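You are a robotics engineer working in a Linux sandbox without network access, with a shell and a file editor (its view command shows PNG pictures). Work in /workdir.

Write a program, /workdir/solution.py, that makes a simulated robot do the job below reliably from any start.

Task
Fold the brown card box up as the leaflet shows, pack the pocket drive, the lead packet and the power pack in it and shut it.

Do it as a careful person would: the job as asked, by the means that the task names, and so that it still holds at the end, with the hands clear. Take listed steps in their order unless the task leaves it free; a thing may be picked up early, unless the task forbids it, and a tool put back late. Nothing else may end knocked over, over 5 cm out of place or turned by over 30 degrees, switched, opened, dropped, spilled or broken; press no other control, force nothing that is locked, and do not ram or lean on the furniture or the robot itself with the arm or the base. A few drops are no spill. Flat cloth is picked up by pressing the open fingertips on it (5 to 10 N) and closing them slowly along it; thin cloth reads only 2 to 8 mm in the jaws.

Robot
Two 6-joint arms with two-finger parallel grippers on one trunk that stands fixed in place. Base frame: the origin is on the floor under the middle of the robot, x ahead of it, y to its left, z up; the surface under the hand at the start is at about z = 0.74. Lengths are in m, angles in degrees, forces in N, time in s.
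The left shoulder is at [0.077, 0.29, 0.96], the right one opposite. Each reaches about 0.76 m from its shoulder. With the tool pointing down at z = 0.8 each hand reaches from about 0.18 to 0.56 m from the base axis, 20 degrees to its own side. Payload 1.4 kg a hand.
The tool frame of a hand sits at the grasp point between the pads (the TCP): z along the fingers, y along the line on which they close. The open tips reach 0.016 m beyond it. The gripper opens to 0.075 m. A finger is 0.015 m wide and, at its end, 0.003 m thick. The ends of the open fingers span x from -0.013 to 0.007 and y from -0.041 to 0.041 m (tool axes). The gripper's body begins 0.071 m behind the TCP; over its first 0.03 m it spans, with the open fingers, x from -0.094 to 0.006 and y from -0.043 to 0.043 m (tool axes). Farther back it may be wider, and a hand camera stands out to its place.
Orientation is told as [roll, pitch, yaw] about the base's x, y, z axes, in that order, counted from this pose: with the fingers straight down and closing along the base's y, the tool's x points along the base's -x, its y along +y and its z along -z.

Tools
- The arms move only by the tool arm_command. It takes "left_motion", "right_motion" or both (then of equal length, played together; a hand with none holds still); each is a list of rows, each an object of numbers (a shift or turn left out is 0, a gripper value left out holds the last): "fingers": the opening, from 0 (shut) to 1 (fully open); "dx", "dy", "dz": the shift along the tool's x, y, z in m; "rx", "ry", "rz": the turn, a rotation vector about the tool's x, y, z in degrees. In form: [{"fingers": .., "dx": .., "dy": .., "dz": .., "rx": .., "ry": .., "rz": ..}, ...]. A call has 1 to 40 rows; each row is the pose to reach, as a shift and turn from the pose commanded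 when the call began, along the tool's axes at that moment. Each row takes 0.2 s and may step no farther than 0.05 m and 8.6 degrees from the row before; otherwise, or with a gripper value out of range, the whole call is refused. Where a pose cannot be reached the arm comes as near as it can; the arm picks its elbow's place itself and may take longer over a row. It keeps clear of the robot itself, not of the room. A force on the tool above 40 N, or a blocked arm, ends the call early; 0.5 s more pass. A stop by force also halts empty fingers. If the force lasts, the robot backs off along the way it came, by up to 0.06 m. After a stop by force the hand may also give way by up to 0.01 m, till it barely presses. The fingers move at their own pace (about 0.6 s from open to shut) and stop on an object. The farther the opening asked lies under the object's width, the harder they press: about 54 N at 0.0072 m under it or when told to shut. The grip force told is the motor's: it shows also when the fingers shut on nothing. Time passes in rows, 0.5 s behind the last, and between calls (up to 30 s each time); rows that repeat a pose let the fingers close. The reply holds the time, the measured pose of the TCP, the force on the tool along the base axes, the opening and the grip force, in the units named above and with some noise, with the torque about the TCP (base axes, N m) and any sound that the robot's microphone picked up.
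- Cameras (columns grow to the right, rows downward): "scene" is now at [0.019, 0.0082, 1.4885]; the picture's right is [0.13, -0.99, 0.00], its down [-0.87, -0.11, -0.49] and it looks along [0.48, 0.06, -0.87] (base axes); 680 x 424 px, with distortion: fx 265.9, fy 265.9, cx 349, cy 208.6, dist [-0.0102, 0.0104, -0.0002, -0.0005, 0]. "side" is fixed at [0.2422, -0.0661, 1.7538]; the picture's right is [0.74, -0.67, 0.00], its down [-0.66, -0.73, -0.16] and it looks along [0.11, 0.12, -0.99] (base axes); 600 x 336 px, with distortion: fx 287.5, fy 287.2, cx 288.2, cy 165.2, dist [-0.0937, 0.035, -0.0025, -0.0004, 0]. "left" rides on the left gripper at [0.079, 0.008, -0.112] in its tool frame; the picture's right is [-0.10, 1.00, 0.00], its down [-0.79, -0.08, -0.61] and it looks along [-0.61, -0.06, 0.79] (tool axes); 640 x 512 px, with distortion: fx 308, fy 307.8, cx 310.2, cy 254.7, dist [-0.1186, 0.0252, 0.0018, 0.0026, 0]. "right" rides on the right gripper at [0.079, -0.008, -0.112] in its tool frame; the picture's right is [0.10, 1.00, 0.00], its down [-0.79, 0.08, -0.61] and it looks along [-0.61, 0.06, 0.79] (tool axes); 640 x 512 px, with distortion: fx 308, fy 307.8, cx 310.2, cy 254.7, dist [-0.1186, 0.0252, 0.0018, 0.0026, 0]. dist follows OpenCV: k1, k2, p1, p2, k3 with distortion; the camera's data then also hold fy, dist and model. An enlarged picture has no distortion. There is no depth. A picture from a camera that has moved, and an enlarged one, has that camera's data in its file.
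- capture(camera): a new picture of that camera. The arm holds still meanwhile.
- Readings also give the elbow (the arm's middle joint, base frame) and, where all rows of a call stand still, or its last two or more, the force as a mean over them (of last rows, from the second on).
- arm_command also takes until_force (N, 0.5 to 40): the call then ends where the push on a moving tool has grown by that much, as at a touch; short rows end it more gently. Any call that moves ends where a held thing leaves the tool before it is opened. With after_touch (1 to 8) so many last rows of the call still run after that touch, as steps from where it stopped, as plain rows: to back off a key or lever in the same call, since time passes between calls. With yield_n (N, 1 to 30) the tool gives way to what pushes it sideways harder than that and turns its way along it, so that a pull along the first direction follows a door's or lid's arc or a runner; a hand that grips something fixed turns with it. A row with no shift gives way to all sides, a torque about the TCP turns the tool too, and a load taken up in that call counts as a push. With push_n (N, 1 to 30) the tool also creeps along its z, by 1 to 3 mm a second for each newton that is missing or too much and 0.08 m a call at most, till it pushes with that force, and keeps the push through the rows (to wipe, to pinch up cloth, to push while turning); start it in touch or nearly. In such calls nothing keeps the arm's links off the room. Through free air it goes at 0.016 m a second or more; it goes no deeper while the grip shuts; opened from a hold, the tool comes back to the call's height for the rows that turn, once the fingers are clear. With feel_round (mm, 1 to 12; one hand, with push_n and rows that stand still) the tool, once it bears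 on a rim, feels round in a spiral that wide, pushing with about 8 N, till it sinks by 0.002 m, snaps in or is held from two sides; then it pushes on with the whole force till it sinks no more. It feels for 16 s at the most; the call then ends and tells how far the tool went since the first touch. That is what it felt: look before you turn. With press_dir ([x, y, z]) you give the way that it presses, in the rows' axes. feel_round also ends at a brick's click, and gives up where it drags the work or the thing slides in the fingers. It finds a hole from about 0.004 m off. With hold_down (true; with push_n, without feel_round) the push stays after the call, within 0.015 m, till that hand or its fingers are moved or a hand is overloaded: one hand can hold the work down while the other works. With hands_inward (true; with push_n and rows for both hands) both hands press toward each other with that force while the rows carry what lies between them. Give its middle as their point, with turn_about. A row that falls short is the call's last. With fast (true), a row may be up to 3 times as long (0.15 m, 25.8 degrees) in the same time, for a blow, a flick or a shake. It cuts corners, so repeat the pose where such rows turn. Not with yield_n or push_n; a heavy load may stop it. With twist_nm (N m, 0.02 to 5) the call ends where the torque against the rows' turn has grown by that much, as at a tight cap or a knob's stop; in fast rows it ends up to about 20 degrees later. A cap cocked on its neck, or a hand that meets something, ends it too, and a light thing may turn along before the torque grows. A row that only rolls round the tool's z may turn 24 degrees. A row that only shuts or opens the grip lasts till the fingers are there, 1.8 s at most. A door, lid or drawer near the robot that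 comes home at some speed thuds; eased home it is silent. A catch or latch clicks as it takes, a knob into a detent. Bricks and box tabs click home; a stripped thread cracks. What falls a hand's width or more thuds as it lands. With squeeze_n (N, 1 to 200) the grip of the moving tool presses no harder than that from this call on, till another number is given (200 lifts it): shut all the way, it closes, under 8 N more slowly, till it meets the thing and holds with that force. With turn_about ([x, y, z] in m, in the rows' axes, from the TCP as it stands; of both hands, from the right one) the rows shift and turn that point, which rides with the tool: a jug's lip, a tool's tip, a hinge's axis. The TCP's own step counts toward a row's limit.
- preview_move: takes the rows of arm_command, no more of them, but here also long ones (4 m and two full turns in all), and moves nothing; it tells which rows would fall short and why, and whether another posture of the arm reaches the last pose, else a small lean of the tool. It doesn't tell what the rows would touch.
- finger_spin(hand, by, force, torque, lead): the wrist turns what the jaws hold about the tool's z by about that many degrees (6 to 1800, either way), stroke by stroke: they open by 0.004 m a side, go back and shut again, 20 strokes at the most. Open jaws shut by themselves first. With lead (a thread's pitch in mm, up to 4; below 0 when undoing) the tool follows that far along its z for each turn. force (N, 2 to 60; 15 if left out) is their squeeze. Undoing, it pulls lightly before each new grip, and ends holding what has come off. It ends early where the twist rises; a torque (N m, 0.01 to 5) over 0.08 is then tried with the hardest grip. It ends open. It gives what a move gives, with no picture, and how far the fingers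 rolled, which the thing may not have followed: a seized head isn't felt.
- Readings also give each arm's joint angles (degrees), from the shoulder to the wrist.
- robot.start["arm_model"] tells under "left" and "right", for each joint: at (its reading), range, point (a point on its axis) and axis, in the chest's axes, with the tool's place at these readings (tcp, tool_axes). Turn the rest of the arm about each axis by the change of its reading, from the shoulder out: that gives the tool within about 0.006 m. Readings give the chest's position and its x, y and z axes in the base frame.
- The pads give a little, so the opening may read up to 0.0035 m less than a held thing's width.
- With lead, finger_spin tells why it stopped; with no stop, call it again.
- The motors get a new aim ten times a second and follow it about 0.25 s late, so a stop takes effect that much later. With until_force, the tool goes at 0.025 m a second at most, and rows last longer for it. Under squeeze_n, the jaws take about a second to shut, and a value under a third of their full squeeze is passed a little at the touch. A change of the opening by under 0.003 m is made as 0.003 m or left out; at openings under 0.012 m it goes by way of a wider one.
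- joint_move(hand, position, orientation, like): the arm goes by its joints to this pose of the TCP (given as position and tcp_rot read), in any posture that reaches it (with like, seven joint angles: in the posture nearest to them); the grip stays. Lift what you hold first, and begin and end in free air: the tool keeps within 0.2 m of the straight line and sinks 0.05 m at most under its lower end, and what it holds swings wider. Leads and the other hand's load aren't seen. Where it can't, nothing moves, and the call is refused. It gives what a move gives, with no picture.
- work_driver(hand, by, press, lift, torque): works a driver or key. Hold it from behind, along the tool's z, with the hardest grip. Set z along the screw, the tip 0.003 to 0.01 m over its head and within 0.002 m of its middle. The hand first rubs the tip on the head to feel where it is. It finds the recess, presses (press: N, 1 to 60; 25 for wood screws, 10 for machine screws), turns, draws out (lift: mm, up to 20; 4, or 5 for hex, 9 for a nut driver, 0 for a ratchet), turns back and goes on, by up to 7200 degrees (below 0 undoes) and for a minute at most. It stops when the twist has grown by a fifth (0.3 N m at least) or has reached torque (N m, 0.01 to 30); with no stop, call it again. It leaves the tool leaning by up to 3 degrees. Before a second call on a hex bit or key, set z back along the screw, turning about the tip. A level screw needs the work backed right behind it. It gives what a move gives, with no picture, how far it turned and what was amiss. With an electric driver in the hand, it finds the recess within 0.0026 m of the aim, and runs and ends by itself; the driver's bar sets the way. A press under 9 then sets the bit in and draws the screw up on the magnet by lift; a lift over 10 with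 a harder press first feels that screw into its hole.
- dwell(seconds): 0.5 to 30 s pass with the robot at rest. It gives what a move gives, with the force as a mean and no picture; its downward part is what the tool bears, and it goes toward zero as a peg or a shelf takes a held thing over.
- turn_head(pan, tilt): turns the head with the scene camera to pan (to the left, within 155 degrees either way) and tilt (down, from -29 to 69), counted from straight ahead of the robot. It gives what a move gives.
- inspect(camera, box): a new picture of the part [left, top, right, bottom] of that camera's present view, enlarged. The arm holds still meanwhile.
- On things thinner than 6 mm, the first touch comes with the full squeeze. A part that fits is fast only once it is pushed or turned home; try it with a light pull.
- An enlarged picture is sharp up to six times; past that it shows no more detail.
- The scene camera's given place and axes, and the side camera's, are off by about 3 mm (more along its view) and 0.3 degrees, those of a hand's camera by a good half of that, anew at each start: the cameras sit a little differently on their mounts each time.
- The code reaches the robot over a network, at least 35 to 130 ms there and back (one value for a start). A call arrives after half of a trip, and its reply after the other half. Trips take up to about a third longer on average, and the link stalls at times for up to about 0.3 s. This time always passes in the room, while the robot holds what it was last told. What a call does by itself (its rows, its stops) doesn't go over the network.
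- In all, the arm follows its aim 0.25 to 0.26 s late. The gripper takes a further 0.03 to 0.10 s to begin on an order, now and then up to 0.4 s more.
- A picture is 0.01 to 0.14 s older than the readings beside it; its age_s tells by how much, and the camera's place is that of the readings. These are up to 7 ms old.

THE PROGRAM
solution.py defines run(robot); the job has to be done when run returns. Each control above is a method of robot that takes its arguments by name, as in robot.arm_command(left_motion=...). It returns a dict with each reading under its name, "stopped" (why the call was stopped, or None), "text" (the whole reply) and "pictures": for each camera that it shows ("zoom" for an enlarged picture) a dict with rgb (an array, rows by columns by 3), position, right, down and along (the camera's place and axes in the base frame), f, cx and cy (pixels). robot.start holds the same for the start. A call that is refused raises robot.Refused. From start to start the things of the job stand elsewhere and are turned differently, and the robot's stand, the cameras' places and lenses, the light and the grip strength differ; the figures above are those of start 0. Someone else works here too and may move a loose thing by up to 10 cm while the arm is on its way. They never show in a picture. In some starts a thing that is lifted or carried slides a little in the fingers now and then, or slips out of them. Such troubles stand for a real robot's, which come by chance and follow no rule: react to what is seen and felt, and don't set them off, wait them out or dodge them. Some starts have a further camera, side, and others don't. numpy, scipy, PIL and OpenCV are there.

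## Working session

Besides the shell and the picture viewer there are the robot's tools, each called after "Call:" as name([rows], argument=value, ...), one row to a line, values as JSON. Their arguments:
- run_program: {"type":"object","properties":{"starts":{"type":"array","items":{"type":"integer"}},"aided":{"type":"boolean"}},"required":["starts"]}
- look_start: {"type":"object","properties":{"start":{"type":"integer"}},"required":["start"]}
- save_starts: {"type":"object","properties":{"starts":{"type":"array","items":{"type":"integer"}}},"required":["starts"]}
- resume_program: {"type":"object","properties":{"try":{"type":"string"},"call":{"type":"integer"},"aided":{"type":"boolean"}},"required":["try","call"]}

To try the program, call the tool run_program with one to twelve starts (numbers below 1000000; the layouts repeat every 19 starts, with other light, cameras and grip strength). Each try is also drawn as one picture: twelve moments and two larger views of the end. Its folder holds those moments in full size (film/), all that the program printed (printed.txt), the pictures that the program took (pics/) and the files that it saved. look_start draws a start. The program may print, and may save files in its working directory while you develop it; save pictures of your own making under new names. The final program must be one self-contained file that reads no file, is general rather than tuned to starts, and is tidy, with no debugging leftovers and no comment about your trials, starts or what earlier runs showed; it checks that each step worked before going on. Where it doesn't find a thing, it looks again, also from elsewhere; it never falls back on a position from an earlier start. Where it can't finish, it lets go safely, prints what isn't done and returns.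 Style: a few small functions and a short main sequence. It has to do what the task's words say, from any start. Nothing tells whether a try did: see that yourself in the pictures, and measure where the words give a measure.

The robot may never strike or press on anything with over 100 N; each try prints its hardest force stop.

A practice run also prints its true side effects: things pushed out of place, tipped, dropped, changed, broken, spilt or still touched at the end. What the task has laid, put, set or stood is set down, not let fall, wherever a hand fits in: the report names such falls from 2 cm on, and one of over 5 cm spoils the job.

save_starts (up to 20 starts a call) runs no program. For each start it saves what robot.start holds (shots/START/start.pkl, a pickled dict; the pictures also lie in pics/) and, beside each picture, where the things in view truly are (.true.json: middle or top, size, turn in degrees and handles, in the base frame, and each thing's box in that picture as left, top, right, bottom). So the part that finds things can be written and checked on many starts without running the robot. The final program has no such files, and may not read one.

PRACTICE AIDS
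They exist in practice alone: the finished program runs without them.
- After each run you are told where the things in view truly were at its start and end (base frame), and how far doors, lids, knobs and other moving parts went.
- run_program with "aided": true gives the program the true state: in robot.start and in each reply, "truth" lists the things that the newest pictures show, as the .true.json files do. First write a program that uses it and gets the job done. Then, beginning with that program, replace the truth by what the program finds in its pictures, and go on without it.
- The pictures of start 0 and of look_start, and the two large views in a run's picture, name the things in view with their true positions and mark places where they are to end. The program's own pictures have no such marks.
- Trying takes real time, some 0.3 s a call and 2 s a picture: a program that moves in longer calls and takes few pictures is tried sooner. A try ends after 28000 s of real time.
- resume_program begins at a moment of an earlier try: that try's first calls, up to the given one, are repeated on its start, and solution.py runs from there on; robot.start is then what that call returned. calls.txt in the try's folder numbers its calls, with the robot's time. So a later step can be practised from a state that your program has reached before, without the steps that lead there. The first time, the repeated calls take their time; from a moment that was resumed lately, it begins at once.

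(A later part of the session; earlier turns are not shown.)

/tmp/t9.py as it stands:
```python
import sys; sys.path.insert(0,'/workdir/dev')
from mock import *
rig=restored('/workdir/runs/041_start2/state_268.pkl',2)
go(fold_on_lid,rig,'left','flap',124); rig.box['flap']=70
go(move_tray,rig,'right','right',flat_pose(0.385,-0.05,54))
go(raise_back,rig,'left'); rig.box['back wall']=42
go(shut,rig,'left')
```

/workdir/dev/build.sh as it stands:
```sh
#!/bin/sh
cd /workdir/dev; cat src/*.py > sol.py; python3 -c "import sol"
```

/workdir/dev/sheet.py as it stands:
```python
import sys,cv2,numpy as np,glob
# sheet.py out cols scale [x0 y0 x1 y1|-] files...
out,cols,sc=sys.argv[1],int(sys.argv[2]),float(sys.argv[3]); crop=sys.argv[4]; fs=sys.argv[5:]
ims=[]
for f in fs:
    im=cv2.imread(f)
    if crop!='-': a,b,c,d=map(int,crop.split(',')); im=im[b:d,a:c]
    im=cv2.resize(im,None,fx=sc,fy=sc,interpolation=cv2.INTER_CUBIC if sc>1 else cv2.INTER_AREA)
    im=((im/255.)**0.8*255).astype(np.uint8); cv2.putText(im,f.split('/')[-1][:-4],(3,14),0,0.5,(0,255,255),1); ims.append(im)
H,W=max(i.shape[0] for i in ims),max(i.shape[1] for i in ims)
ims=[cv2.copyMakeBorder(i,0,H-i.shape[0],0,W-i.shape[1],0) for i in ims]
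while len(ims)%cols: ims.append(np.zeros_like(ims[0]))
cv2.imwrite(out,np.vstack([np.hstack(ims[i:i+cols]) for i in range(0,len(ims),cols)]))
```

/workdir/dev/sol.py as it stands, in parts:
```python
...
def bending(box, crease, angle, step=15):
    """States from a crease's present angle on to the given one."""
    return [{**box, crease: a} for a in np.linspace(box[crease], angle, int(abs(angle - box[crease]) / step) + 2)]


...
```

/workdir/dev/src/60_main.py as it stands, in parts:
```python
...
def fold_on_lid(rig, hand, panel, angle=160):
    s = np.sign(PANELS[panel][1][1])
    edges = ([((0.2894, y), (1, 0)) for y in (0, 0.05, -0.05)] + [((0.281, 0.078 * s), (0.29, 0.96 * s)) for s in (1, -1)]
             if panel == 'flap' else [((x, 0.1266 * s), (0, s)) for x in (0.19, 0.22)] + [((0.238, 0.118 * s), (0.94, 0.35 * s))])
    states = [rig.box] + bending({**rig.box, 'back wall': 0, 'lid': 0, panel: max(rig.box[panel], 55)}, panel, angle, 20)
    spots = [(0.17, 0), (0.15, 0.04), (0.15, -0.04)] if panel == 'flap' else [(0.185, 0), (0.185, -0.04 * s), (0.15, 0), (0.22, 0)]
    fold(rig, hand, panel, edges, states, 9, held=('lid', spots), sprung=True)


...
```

View /tmp/a.png

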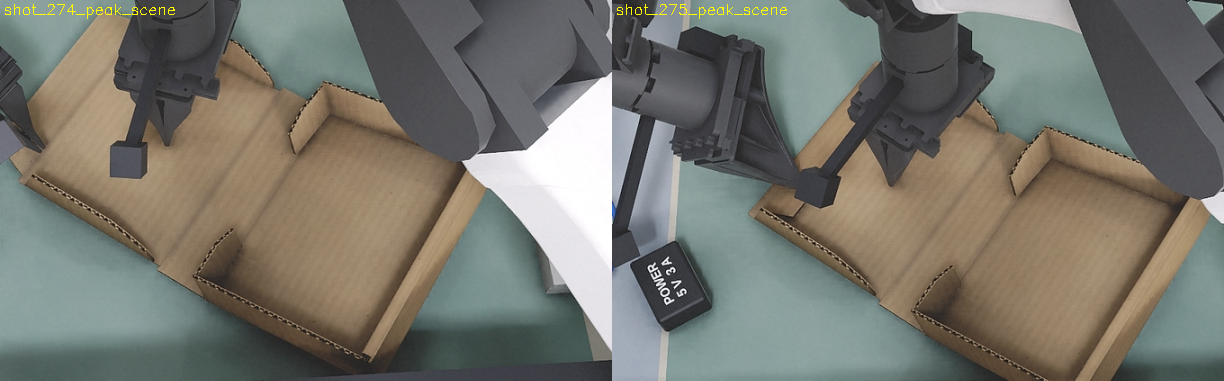

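```bash
cd /workdir; python - <<'E'
p='dev/src/60_main.py'; s=open(p).read()
a=s.index("    edges = ([((0.2894"); b=s.index("    states = [rig.box] + bending({**rig.box, 'back wall': 0")
s=s[:a]+'''    edges = ([((0.2894, y), (1, 0)) for y in (0, 0.05, -0.05)] if panel == 'flap'
             else [((x, 0.1266 * s), (0, s)) for x in (0.19, 0.22)])
'''+s[b:]
open(p,'w').write(s)
E
sh dev/build.sh; python /tmp/t9.py
```

```text
  plan l flap 54 up 51,40 cam -62,79 tip 270,50,3 | up 0,0 cam 37,93 tip 170,0,2
      sim 24s cpu 0.9
  plan r rs 5 up -17,0 cam -98,0 tip 31,-97,21 | False
      sim 11s cpu 0.1
  plan l lid 32 up 33,78 cam -68,58 tip 249,40,36 | up -62,32 cam -72,11 tip 0,0,5
      sim 25s cpu 3.5
  plan l lid 48 up 30,50 cam -17,87 tip 96,20,161 | up -20,-55 cam -62,71 tip -73,-45,48
      sim 35s cpu 0.7
```

Call:
resume_program(try="041_start2", call=268, aided=true)

```text
start 2: the program ran to its end; ended at 674 s after 54 calls; force stops 1, the hardest at 53 N; side effects: kit box lid is still touched; kit box flap is still touched; kit box inner is still touched; picture: runs/044_start2/film.png
truly, at the start (base frame, m): brown card box middle [0.31, -0.031, 0.741], turned -88.0 degrees; pocket drive middle [0.456, -0.272, 0.748], turned -26.0 degrees; brown card box inside top [0.312, -0.031, 0.743], turned -88.0 degrees; lead packet middle [0.261, -0.271, 0.751], turned -156.0 degrees; power pack middle [0.306, 0.197, 0.753], turned 28.0 degrees; brown card box left side middle [0.307, 0.087, 0.741], turned to 0.0 degrees (shut 90.0, open 0.0); brown card box left front ear middle [0.209, 0.084, 0.741], turned to -0.0 degrees (shut 90.0, open 0.0); brown card box front wall middle [0.214, -0.034, 0.741], turned to -0.0 degrees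 (shut 90.0, open 0.0); brown card box wall top middle [0.19, -0.034, 0.741], turned to -0.0 degrees (shut 90.0, open 0.0); brown card box inner wall middle [0.165, -0.035, 0.741], turned to 0.0 degrees (shut 90.0, open 0.0); brown card box right side middle [0.314, -0.149, 0.741], turned to 0.0 degrees (shut 90.0, open 0.0); brown card box left back ear middle [0.402, 0.09, 0.741], turned to 0.0 degrees (shut 90.0, open 0.0); brown card box right back ear middle [0.409, -0.146, 0.741], turned to 0.0 degrees (shut 90.0, open 0.0); brown card box back wall middle [0.406, -0.028, 0.741], turned to -0.0 degrees (shut 90.0, open 0.0); brown card box right front ear middle [0.216, -0.152, 0.741], turned to -0.0 degrees (shut 90.0, open 0.0); brown card box right lid wing middle [0.502, -0.134, 0.741], turned to 0.0 degrees (shut 90.0, open 0.0)
truly, at the end (base frame, m): brown card box middle [0.388, -0.058, 0.741], turned -37.0 degrees; pocket drive middle [0.448, -0.294, 0.748], turned 0.0 degrees; brown card box inside top [0.389, -0.056, 0.743], turned -37.0 degrees; lead packet middle [0.294, -0.296, 0.751], turned 180.0 degrees; power pack middle [0.306, 0.197, 0.753], turned 28.0 degrees; brown card box lid flap middle [0.364, -0.089, 0.847], turned to 100.8 degrees (shut 90.0, open 0.0); brown card box lid middle [0.403, -0.038, 0.823], turned to 64.4 degrees (shut 90.0, open 0.0); brown card box right side middle [0.465, -0.116, 0.763], turned to 89.0 degrees (shut 90.0, open 0.0); brown card box wall top middle [0.345, -0.114, 0.785], turned to 84.1 degrees (shut 90.0, open 0.0); brown card box left lid wing middle [0.322, 0.008, 0.812], turned to 89.5 degrees (shut 90.0, open 0.0); brown card box inner wall middle [0.347, -0.111, 0.764], turned to 94.9 degrees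 (shut 90.0, open 0.0); brown card box front wall middle [0.343, -0.117, 0.763], turned to 89.3 degrees (shut 90.0, open 0.0); brown card box right lid wing middle [0.47, -0.104, 0.812], turned to 86.4 degrees (shut 90.0, open 0.0); brown card box left side middle [0.311, 0.001, 0.763], turned to 88.7 degrees (shut 90.0, open 0.0); brown card box back wall middle [0.435, 0.004, 0.763], turned to 80.8 degrees (shut 90.0, open 0.0); brown card box left back ear middle [0.373, 0.043, 0.763], turned to 88.7 degrees (shut 90.0, open 0.0)
truly, parts that move: brown card box left side turns from 90 (shut) to 0 (open) degrees: 0 at the start, 0 to 88.7 on the way, 88.7 at the end; brown card box left front ear turns from 90 (shut) to 0 (open) degrees: -0 at the start, -0 to 89.5 on the way, 89.5 at the end; brown card box front wall turns from 90 (shut) to 0 (open) degrees: -0 at the start, -0 to 89.4 on the way, 89.3 at the end; brown card box wall top turns from 90 (shut) to 0 (open) degrees: -0 at the start, -0 to 84.1 on the way, 84.1 at the end; brown card box inner wall turns from 90 (shut) to 0 (open) degrees: 0 at the start, 0 to 94.9 on the way, 94.9 at the end; brown card box right side turns from 90 (shut) to 0 (open) degrees: 0 at the start, 0 to 89.6 on the way, 89 at the end; brown card box left back ear turns from 90 (shut) to 0 (open) degrees: 0 at the start, 0 to 90.1 on the way, 88.7 at the end; brown card box right back ear turns from 90 (shut) to 0 (open) degrees: 0 at the start, 0 to 90.1 on the way, 90 at the end
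am -63,71 tip -73,-45,48
   push 0 [ 1.   2.6 -0.6] [-0.7 -1.   0.6]
296 push: TRUE bw=66 flap=69 fw=89 iw=95 lbe=90 lw=89 lid=3 rbe=88 rs=90 rw=86 wt=84 box [-5.  -5.2] -1
   push 1 [2.1 2.  0.9] [-0.7 -0.6 -0. ]
298 push: TRUE bw=81 flap=69 fw=89 iw=95 lbe=90 lw=89 lid=5 rbe=89 rs=90 rw=86 wt=84 box [-5.  -5.2] -1
   push 2 [ 1.   0.1 -1.5] [-0.8 -0.3  0.2]
300 push: TRUE bw=90 flap=69 fw=89 iw=95 lbe=90 lw=89 lid=7 rbe=90 rs=90 rw=86 wt=84 box [-5.  -5.2] -1
   push 3 [-2.7 -3.4 -0.8] [-0.2 -0.6 -1.7]
302 push: TRUE bw=91 flap=69 fw=89 iw=95 ls=89 lw=89 lid=20 rbe=90 rs=90 rw=86 wt=84 box [-5.  -5.2] -1
   push 4 [ 0.1  0.  -1. ] [-0.4 -1.3 -3. ]
304 push: TRUE bw=91 flap=69 fw=89 iw=95 ls=89 lw=89 lid=40 rbe=90 rs=90 rw=86 wt=84 box [-5.  -5.2] -1
   push 5 [-4.1 -6.4 -3.1] [ 0.1 -1.1 -4.2]
306 push: TRUE bw=91 flap=74 fw=89 iw=95 ls=89 lw=89 lid=48 rbe=90 rs=89 rw=86 wt=84 box [-5.  -5.2] -1
stop stopped in row 2 (left hand): the held thing left the tool; the commanded pose is now the measured one [[0.1, 0.0, 2.4], [1.7, 0.9, 1.3]]
   push 6 [-4.1 -7.1 -3.8] [ 0.3 -0.9 -4.3]
309 push: TRUE bw=86 flap=107 fw=89 iw=95 lbe=90 ls=89 lw=89 lid=61 rs=89 rw=86 wt=84 box [-4.4 -6. ] 0
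   push 7 [ -9.  -13.1  -7. ] [ 4.2  4.6 -5.5]
311 push: TRUE bw=82 flap=121 fw=89 iw=95 lbe=89 ls=89 lw=89 lid=66 rs=89 rw=86 wt=84 box [-4.4 -6. ] 0
   push 8 [-10.8 -14.6  -9.9] [ 4.5  4.6 -7.2]
313 push: TRUE bw=82 flap=133 fw=89 iw=95 lbe=89 ls=89 lw=89 lid=66 rs=89 rw=86 wt=84 box [-4.4 -6. ] 0
   push 9 [-12.8 -16.8 -14.4] [ 4.2  4.5 -7.1]
315 push: TRUE bw=82 flap=133 fw=89 iw=95 lbe=89 ls=89 lw=89 lid=66 rs=89 rw=86 wt=84 box [-4.4 -6. ] 0
   push 10 [-14.7 -18.6 -20.1] [ 4.   4.6 -7.2]
317 push: TRUE bw=82 flap=130 fw=89 iw=95 lbe=89 ls=89 lw=89 lid=66 rs=89 rw=86 wt=84 box [-4.4 -6. ] 0
   push 11 [-17.9 -21.7 -17.2] [ 0.2 -0.4 -8.4]
319 push: TRUE bw=82 flap=122 fw=89 iw=95 lbe=89 ls=89 lw=89 lid=66 rs=89 rw=86 wt=84 box [-4.4 -6. ] 0
   push 12 [-21.4 -25.2 -18.4] [-1.3 -1.9 -6.6]
321 push: TRUE bw=81 flap=94 fw=89 iw=95 lbe=89 ls=89 lw=89 lid=65 rs=89 rw=86 wt=84 box [-4.4 -6. ] 0
stop stopped in row 4 (left hand): the force on the tool passed its limit at 53 N (the readings are from after the stop); the commanded pose is now the measured one [[-3.2, 1.6, 9.2], [-0.2, 0.1, -0.7]]
SETBACK a hand was stopped: stopped in row 4 (left hand): the force on the tool passed its limit at 53 N (the readings are from after the stop); the commanded pose is now the measured one
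```

```bash
cd /workdir; head -12 runs/044_start2/printed.txt; python dev/sheet.py /tmp/a.png 3 0.72 - runs/044_start2/shot_{296,300,302,304,306,309,311,315,321}*
```

```text
  plan l flap 54 up 51,40 cam -62,79 tip 270,50,3 | up 0,0 cam 37,93 tip 170,0,2
274 peak: TRUE bw=16 flap=120 lbe=90 ls=89 lw=89 rbe=84 rs=90 rw=86 box [ 1.5 -7.9] 2 (0.762, 16)
278 SEEN 0.78 bw=15 flap=69 fw=87 iw=96 lbe=90 lfe=98 ls=90 lw=93 rbe=87 rfe=95 rs=90 rw=82 wt=87 at [ 287.4 -123.9] 53.6 TRUE wt=84 lw=89 lfe=90
  plan r rs 5 up -17,-1 cam -98,0 tip 31,-97,21 | False
283 SEEN 0.85 bw=15 flap=68 fw=88 iw=95 lbe=89 lfe=97 ls=90 lw=93 rbe=86 rfe=96 rs=87 rw=82 wt=84 at [384.1 -51.7] 53.9 TRUE lw=89
  plan l lid 30 up 20,55 cam 0,83 tip 252,40,38 | up -69,-12 cam -71,-6 tip 0,0,5
289 peak: TRUE bw=91 flap=69 fw=89 iw=95 lbe=90 ls=89 lw=89 lid=10 rbe=90 rs=90 wt=84 box [ 2.1 -3.3] 0
293 SEEN 0.81 bw=38 flap=69 fw=89 iw=99 lbe=92 lfe=96 ls=91 lw=94 rbe=87 rfe=96 rs=86 rw=82 wt=81 at [383.7 -51.9] 53.9 TRUE lw=89 iw=95
  plan l lid 48 up 30,50 cam -17,87 tip 96,20,161 | up -20,-55 cam -63,71 tip -73,-45,48
   push 0 [ 1.   2.6 -0.6] [-0.7 -1.   0.6]
296 push: TRUE bw=66 flap=69 fw=89 iw=95 lbe=90 lw=89 lid=3 rbe=88 rs=90 rw=86 wt=84 box [-5.  -5.2] -1
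   push 1 [2.1 2.  0.9] [-0.7 -0.6 -0. ]
```

View /tmp/a.png

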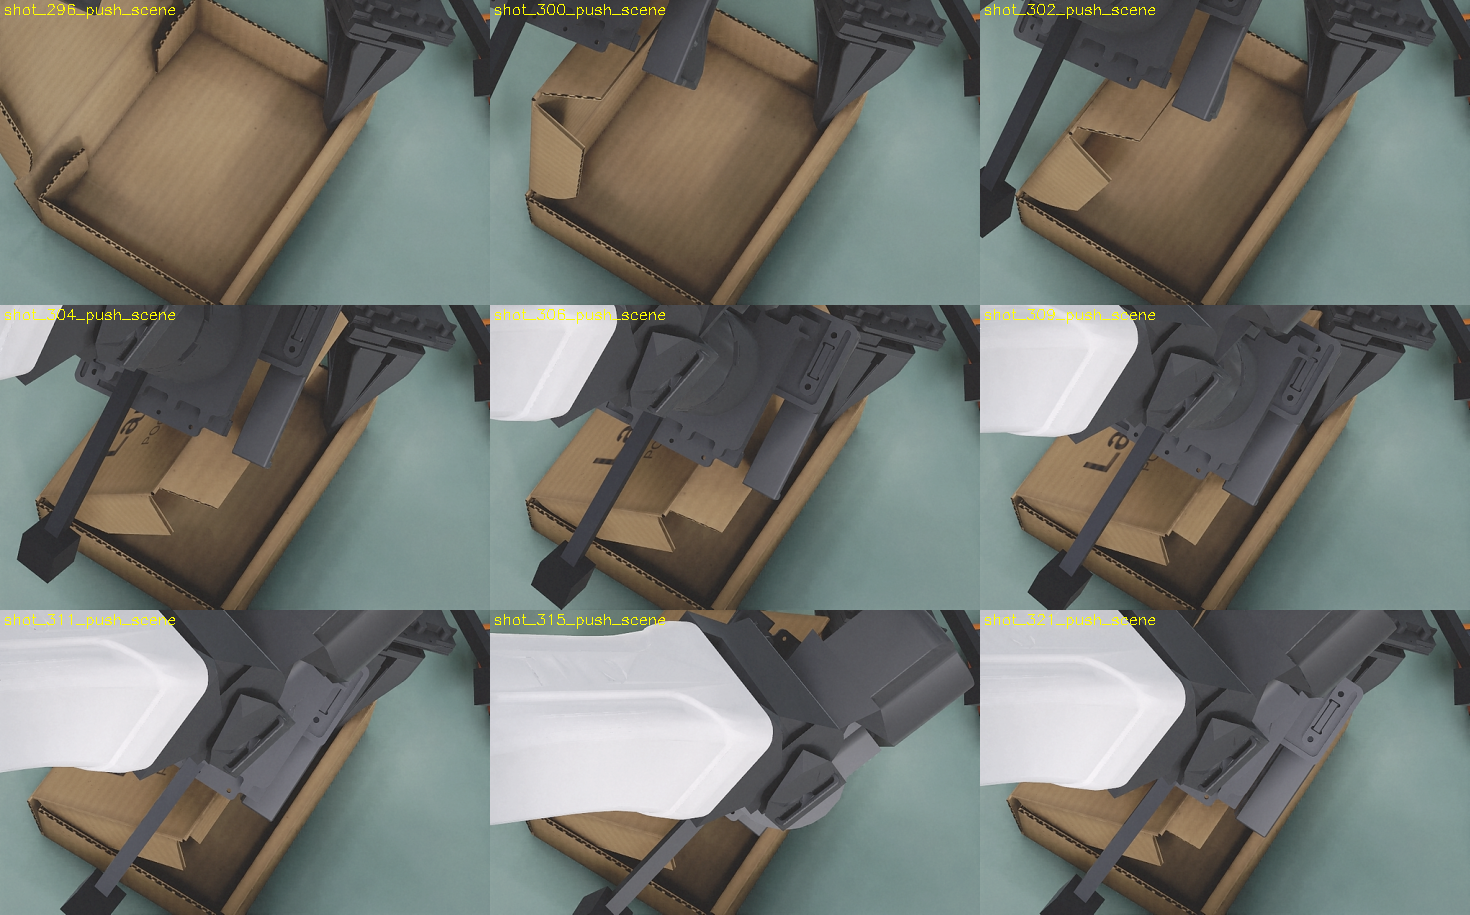

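```bash
cd /workdir; wc -l dev/src/*.py dev/*.py; cat solution.py
```

```text
   168 dev/src/10_geometry.py
   133 dev/src/20_arm.py
   205 dev/src/30_rig.py
   347 dev/src/40_vision.py
   511 dev/src/50_skills.py
   173 dev/src/60_main.py
    97 dev/aid.py
    45 dev/arm.py
    30 dev/base.py
    40 dev/ctl.py
    85 dev/ctl2.py
    26 dev/kin.py
    81 dev/mock.py
    89 dev/model.py
    13 dev/sheet.py
    10 dev/showviews.py
    34 dev/skills.py
  1537 dev/sol.py
  3624 total
import sys; sys.path.insert(0,'/workdir/dev')
from aid import *
import aid
def run(robot):
    rig=begin(robot,'/workdir/runs/041_start2/state_268.pkl',keep=True)
    peaks(rig,centre=(0.05,0,0.06),half=0.14)
    try:
        fold_on_lid(rig,'left','flap',124); rig.box['flap']=70; observe(rig,'flap')
        move_tray(rig,'right','right',flat_pose(0.385,-0.05,54))
        raise_back(rig,'left'); rig.box['back wall']=42; observe(rig,'back wall')
        filming(rig,('scene',),centre=(-0.03,0,0.05),half=0.1); aid.VERBOSE=True
        shut(rig,'left')
        shot(rig,'end',('scene','left','right'),centre=(0.0,0,0.04),half=0.13)
    except Setback as e: print('SETBACK',e); save(rig)
```

```bash
cd /workdir; cat dev/src/00*.py dev/src/10_geometry.py dev/src/20_arm.py
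```

```text
"""Fold the flat card box, pack three things in it and shut it.

Lengths are in m and angles in degrees unless noted; a pose is a 4 x 4 matrix. The box frame
has its origin under the middle of the box's floor: x toward the lid, y to the left, z up.
"""
import itertools
import re

import cv2
import numpy as np
from scipy.spatial import ConvexHull
from scipy.spatial.transform import Rotation

TABLE = 0.74
CARD = 0.0026
HANDS = ('left', 'right')
SIGN = {'left': 1, 'right': -1}
OTHER = {'left': 'right', 'right': 'left'}
X, Y, Z = np.eye(3)
DOWN = np.diag([-1.0, 1.0, -1.0])
TIP = np.array([0.001, 0.0, 0.016])
MAX_OPENING = 0.075


class Setback(Exception):
    """A step could not be planned or did not work."""


# ---------------------------------------------------------------- geometry

def unit(v):
    return np.asarray(v, float) / np.linalg.norm(v, axis=-1, keepdims=True)


def turn(axis, degrees):
    """Rotation matrices about an axis."""
    return Rotation.from_rotvec(np.multiply.outer(degrees, unit(axis)), degrees=True).as_matrix()


def pose(rotation=np.eye(3), place=(0, 0, 0), point=(0, 0, 0)):
    """Poses with that rotation whose own `point` lies at `place`."""
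    origin = np.asarray(place, float) - (rotation @ np.asarray(point, float)[..., None])[..., 0]
    result = np.zeros(origin.shape[:-1] + (4, 4))
    result[..., :3, :3], result[..., :3, 3], result[..., 3, 3] = rotation, origin, 1
    return result


def flat_pose(x, y, yaw, z=TABLE):
    return pose(turn(Z, yaw), (x, y, z))


def yaw_of(frame):
    return np.degrees(np.arctan2(frame[1, 0], frame[0, 0]))


def carry(frame, points):
    """Points of a frame, seen from outside it."""
    points = np.asarray(points, float)
    if points.ndim == 1:
        return frame[..., :3, :3] @ points + frame[..., :3, 3]
    return points @ np.swapaxes(frame[..., :3, :3], -1, -2) + frame[..., None, :3, 3]


def shifted(frame, shift):
    return pose(place=shift) @ frame


def twist(six):
    """The pose given by a shift and a rotation vector in radians."""
    return pose(cv2.Rodrigues(np.array(six[3:], float))[0], six[:3])


def mismatch(a, b):
    """Shift and rotation vector (radians) from pose b to pose a."""
    return np.r_[a[:3, 3] - b[:3, 3], Rotation.from_matrix(a[:3, :3] @ b[:3, :3].T).as_rotvec()]


inv = np.linalg.inv


# ---------------------------------------------------------------- the card blank

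def blank_panels():
    """Each panel's parent, a point and the axis of its crease, and its outline when flat."""
    def mirrored(outline):
        return [(x, -y) for x, y in outline[::-1]]

    def whole(half):
        return half + mirrored(half)

    panels = {
        'floor': (None, (0, 0), X, whole([(-74, 96.7), (74, 96.7)])),
        'front wall': ('floor', (-74, 0), Y, whole([(-117, 98.2), (-74, 98.2)])),
        'wall top': ('front wall', (-116.5, 0), Y, whole([(-124, 93.6), (-117, 93.8)])),
        'inner wall': ('wall top', (-123.8, 0), Y, whole(
            [(-164.5, 36), (-167.5, 38), (-167.5, 69), (-164.5, 71), (-164.5, 91), (-124, 93.6)])),
        'back wall': ('floor', (74, 0), -Y, whole([(74, 96.6), (117.2, 96.6)])),
        'lid': ('back wall', (116.5, 0), -Y, whole([(117.2, 93), (254.6, 93)])),
        'flap': ('lid', (253.7, 0), -Y, whole([(254, 86.4), (289.4, 75.6)]))}
    outlines = {
        'side': [(-70.6, 96.7), (-71.4, 99.8), (-71.4, 139.4), (71.4, 139.4), (71.4, 99.8), (70.6, 96.7)],
        'front ear': [(-70.6, 99.8), (-126.2, 99.8), (-126.2, 127.8), (-106, 137.8), (-70.6, 137.8)],
        'back ear': [(70.6, 99.8), (70.6, 137.8), (101.6, 137.8), (121.4, 127.5), (121.4, 99.8)],
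        'wing': [(123.5, 92), (125.5, 100), (131.5, 108), (143, 116.5), (161.5, 126.6), (234.7, 126.6),
                 (247.5, 92)]}
    for hand, s in SIGN.items():
        for part, parent, point, axis in (('side', 'floor', (0, 96.7 * s), X * s),
                                          ('front ear', f'{hand} side', (-70.6, 0), Y),
                                          ('back ear', f'{hand} side', (70.6, 0), -Y),
                                          ('wing', 'lid', (0, 92 * s), X * s)):
            outline = outlines[part] if s > 0 else mirrored(outlines[part])
            panels[f'{hand} {part}'] = parent, point, axis, outline
    return {name: (parent, np.r_[np.array(point) / 1000, CARD / 2], axis, np.array(outline) / 1000)
            for name, (parent, point, axis, outline) in panels.items()}


PANELS = blank_panels()
CREASES = list(PANELS)[1:]


def flat_box(place):
    """The state of a box holds its floor's pose and each crease's angle."""
    return {'floor': place, **dict.fromkeys(CREASES, 0.0)}


def hinge(crease, angle):
    _, point, axis, _ = PANELS[crease]
    return pose(cv2.Rodrigues(axis * np.radians(angle))[0], point, point)


def panel_frames(box):
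    """For each panel, the pose that takes its flat outline to where it is."""
    frames = {'floor': box['floor']}
    for name in CREASES:
        frames[name] = frames[PANELS[name][0]] @ hinge(name, box[name])
    return frames


def panel_block(name, frame):
    """The block around a panel: its pose and half size."""
    low, high = PANELS[name][3].min(0), PANELS[name][3].max(0)
    return frame @ pose(place=np.r_[(low + high) / 2, CARD / 2]), np.r_[(high - low) / 2, CARD / 2]


def panel_blocks(box):
    return {name: panel_block(name, frame) for name, frame in panel_frames(box).items()}


def between(low, high):
    """The block between two corners."""
    return pose(place=np.add(low, high) / 2), np.subtract(high, low) / 2


def block_corners(blocks):
    signs = np.array(list(itertools.product((1, -1), repeat=3)))
    return np.array([carry(frame, signs * half) for frame, half in blocks])


def card_corners(box):
    return block_corners(panel_blocks(box).values())


def block_distance(points, block):
    frame, half = block
    beyond = np.abs((points - frame[:3, 3]) @ frame[:3, :3]) - half
    return np.linalg.norm(np.maximum(beyond, 0), axis=-1) + np.minimum(beyond.max(-1), 0)


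# ---------------------------------------------------------------- the arms

JOINTS = [0, 1, 3, 4, 5, 6]
STIFFNESS = np.array([280.0, 420.0, 330.0, 14.0, 13.0, 10.0])  # N m per radian


def hand_balls(opening):
    """Balls (x, y, z, radius) that cover the hand, in the tool frame; the fingers come first."""
    finger = []
    for z, back, thick in ((13, -6, 3), (7, -12, 4), (0, -18, 6), (-7, -24, 8), (-15, -31, 11),
                           (-25, -44, 16), (-37, -64, 23), (-50, -94, 25)):
        radius = max(thick / 2, 2.5)
        for x in np.linspace(back + radius, 6 - radius, int((6 - back) / (2 * radius)) + 1):
            finger += [(x, s * (opening * 500 + thick / 2), z, radius) for s in (1, -1)]
    rail = [(x, y, -68, 15) for x in (-81, -56, -31, -7) for y in (-32, -11, 11, 32)]
    motor = [(-44, 0, z, 31) for z in (-105, -135, -165)] + [(-80, 0, -92, 18)]
    camera = [(x, 0, -120, 11) for x in (0, 20, 40, 60)] + [(85, 0, -118, 21)]
    return np.array(finger + rail + motor + camera) / 1000


FINGER_BALLS = len(hand_balls(0)) - 25


class Arm:
    """One arm's kinematics (radians), with a fitted model of how the tool lies off its readings."""
    # Expected sizes of the joint offsets, the camera's mount error, the stand's error and the sag.
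    SPREAD = np.r_[0.02, 0.02, 0.02, 0.06, 0.02, 0.03, [0.0015] * 3, [0.003] * 3, [0.012] * 3, [0.012] * 3,
                   0.003, 0.003, 0.008, 0.015]

    def __init__(self, model, chest, mount):
        self.mount = mount
        self.given = np.radians(model['at'])[JOINTS]
        self.limits = np.radians(model['range'])[JOINTS]
        self.points = np.array(model['point'])[JOINTS] + chest
        self.axes = unit(np.array(model['axis'])[JOINTS])
        self.tool = pose(Rotation.from_matrix(np.array(model['tool_axes']).T).as_matrix(), model['tcp'] + chest)
        self.errors = np.zeros(len(self.SPREAD))
        self.straight, self.pivots, axes = self.forward(np.zeros(6))
        self.mirror = np.sign(axes[0][2])

    def forward(self, joints):
        """The tool's pose as read, and each joint's point and axis."""
        rotation, shift, points, axes = np.eye(3), np.zeros(3), np.empty((6, 3)), np.empty((6, 3))
        for i in range(6):
            points[i], axes[i] = rotation @ self.points[i] + shift, rotation @ self.axes[i]
            rotation = rotation @ cv2.Rodrigues(self.axes[i] * (joints[i] - self.given[i]))[0]
            shift = points[i] - rotation @ self.points[i]
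        return pose(rotation, shift) @ self.tool, points, axes

    def true_pose(self, joints, errors=None):
        errors = self.errors if errors is None else errors
        tool, points, axes = self.forward(joints)
        middles = np.array([(points[1] + points[2]) / 2, (points[2] + points[3]) / 2, points[4],
                            carry(tool, (-0.044, 0, -0.09))])
        weights = np.array([14.0, 10.0, 9.0, 9.0])
        bent = joints + errors[:6]
        for j in range(1, 5):
            lever = weights[j - 1:] @ (middles[j - 1:] - points[j])
            bent[j] += errors[17 + j] * (lever[0] * axes[j][1] - lever[1] * axes[j][0])
        stand = pose(place=points[0]) @ twist(errors[12:18]) @ pose(place=-points[0])
        return stand @ self.forward(bent)[0]

    def camera(self, joints, errors=None):
        errors = self.errors if errors is None else errors
        return self.true_pose(joints, errors) @ self.mount @ twist(errors[6:12])

    def calibrate(self, samples):
        """Fit the errors to pairs of joint readings and camera poses; return each pair's misfit."""
        weight, ahead = np.array([1, 1, 1, 0.2, 0.2, 0.2]) / 0.0006, pose(place=0.2 * Z)

        def residual(errors):
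            return np.r_[np.ravel([mismatch(self.camera(joints, errors) @ ahead, camera @ ahead) * weight
                                   for joints, camera in samples]), errors / self.SPREAD]

        for _ in range(3):
            now = residual(self.errors)
            slope = np.array([residual(self.errors + step) - now for step in np.eye(len(self.errors)) * 1e-5])
            self.errors = self.errors - np.linalg.lstsq(slope.T / 1e-5, now, rcond=None)[0]
        return np.linalg.norm(residual(self.errors)[:6 * len(samples)].reshape(-1, 6), axis=1) * 0.0006

    def inverse(self, tools):
        """Joints for any number of read poses, their degrees of slack, and balls over the links."""
        base, shoulder, elbow, wrist, pan, roll = self.pivots
        cross = np.array([roll[0], pan[1], pan[2]])
        motion = tools @ inv(self.straight)
        centre = carry(motion, cross)
        swing = np.arctan2(centre[..., 1] - base[1], centre[..., 0] - base[0])
        out = np.stack([np.cos(swing), np.sin(swing), 0 * swing], -1)
        local = np.stack([out, np.cross(Z, out), 0 * out + Z], -2) @ motion[..., :3, :3]
        pitch = np.arctan2(self.mirror * local[..., 0, 1], self.mirror * local[..., 2, 1])
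        ahead = np.sin(pitch)[..., None] * out + np.cos(pitch)[..., None] * Z
        across = np.cos(pitch)[..., None] * out - np.sin(pitch)[..., None] * Z
        at_wrist = centre - ahead * (cross - wrist)[2] - across * (cross - wrist)[0]
        at_shoulder = base + out * (shoulder - base)[0] + Z * (shoulder - base)[2]
        span = at_wrist - at_shoulder
        upper, fore = np.hypot(*(elbow - shoulder)[::2]), np.hypot(*(wrist - elbow)[::2])
        cosine = ((span ** 2).sum(-1) - upper ** 2 - fore ** 2) / (2 * upper * fore)
        bend = np.arccos(np.clip(cosine, -1, 1))
        lift = np.arctan2((span * out).sum(-1), span[..., 2]) - np.arctan2(fore * np.sin(bend),
                                                                         upper + fore * np.cos(bend))
        first = lift - np.arctan2(*(elbow - shoulder)[::2])
        both = lift + bend - np.arctan2(*(wrist - elbow)[::2])
        joints = np.stack([self.mirror * swing, first, both - first, (pitch - both + np.pi) % (2 * np.pi) - np.pi,
                           np.arccos(np.clip(local[..., 1, 1], -1, 1)),
                           np.arctan2(self.mirror * local[..., 1, 0], -self.mirror * local[..., 1, 2])], -1)
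        slack = np.minimum(joints - self.limits[:, 0], self.limits[:, 1] - joints).min(-1)
        at_elbow = at_shoulder + upper * (np.sin(lift)[..., None] * out + np.cos(lift)[..., None] * Z)
        links = [centre - across * 0.04, at_wrist] + [at_wrist + (at_elbow - at_wrist) * s for s in (0.2, 0.45, 0.7, 1)]
        links = np.stack(links, -2)
        return joints, np.degrees(np.minimum(slack, bend / 2 - 0.1)), np.concatenate([links, 0 * links[..., :1] + 0.046], -1)

    def joints_for(self, tool, force=None, point=TIP):
        """The joints to command so that the tool truly has that pose and pushes with that force."""
        guess = tool
        for _ in range(4):
            joints = self.inverse(guess)[0]
            guess = guess @ inv(self.true_pose(joints)) @ tool
        if force is not None:
            joints = joints + self.levers(joints, point) @ force / STIFFNESS
        return np.clip(joints, self.limits[:, 0] + 0.01, self.limits[:, 1] - 0.01)

    def levers(self, joints, point):
        tool, points, axes = self.forward(joints)
        return np.cross(axes, carry(tool, point) - points)

    def balls(self, tools, opening):
        """Slack of the joints and balls over hand and forearm, for any number of true poses."""
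        _, slack, links = self.inverse(tools)
        hand = hand_balls(opening)
        centres = carry(tools, hand[:, :3])
        return slack, np.concatenate([np.concatenate([centres, 0 * centres[..., :1] + hand[:, 3:]], -1), links], -2)

cat: 'dev/src/00*.py': No such file or directory
```

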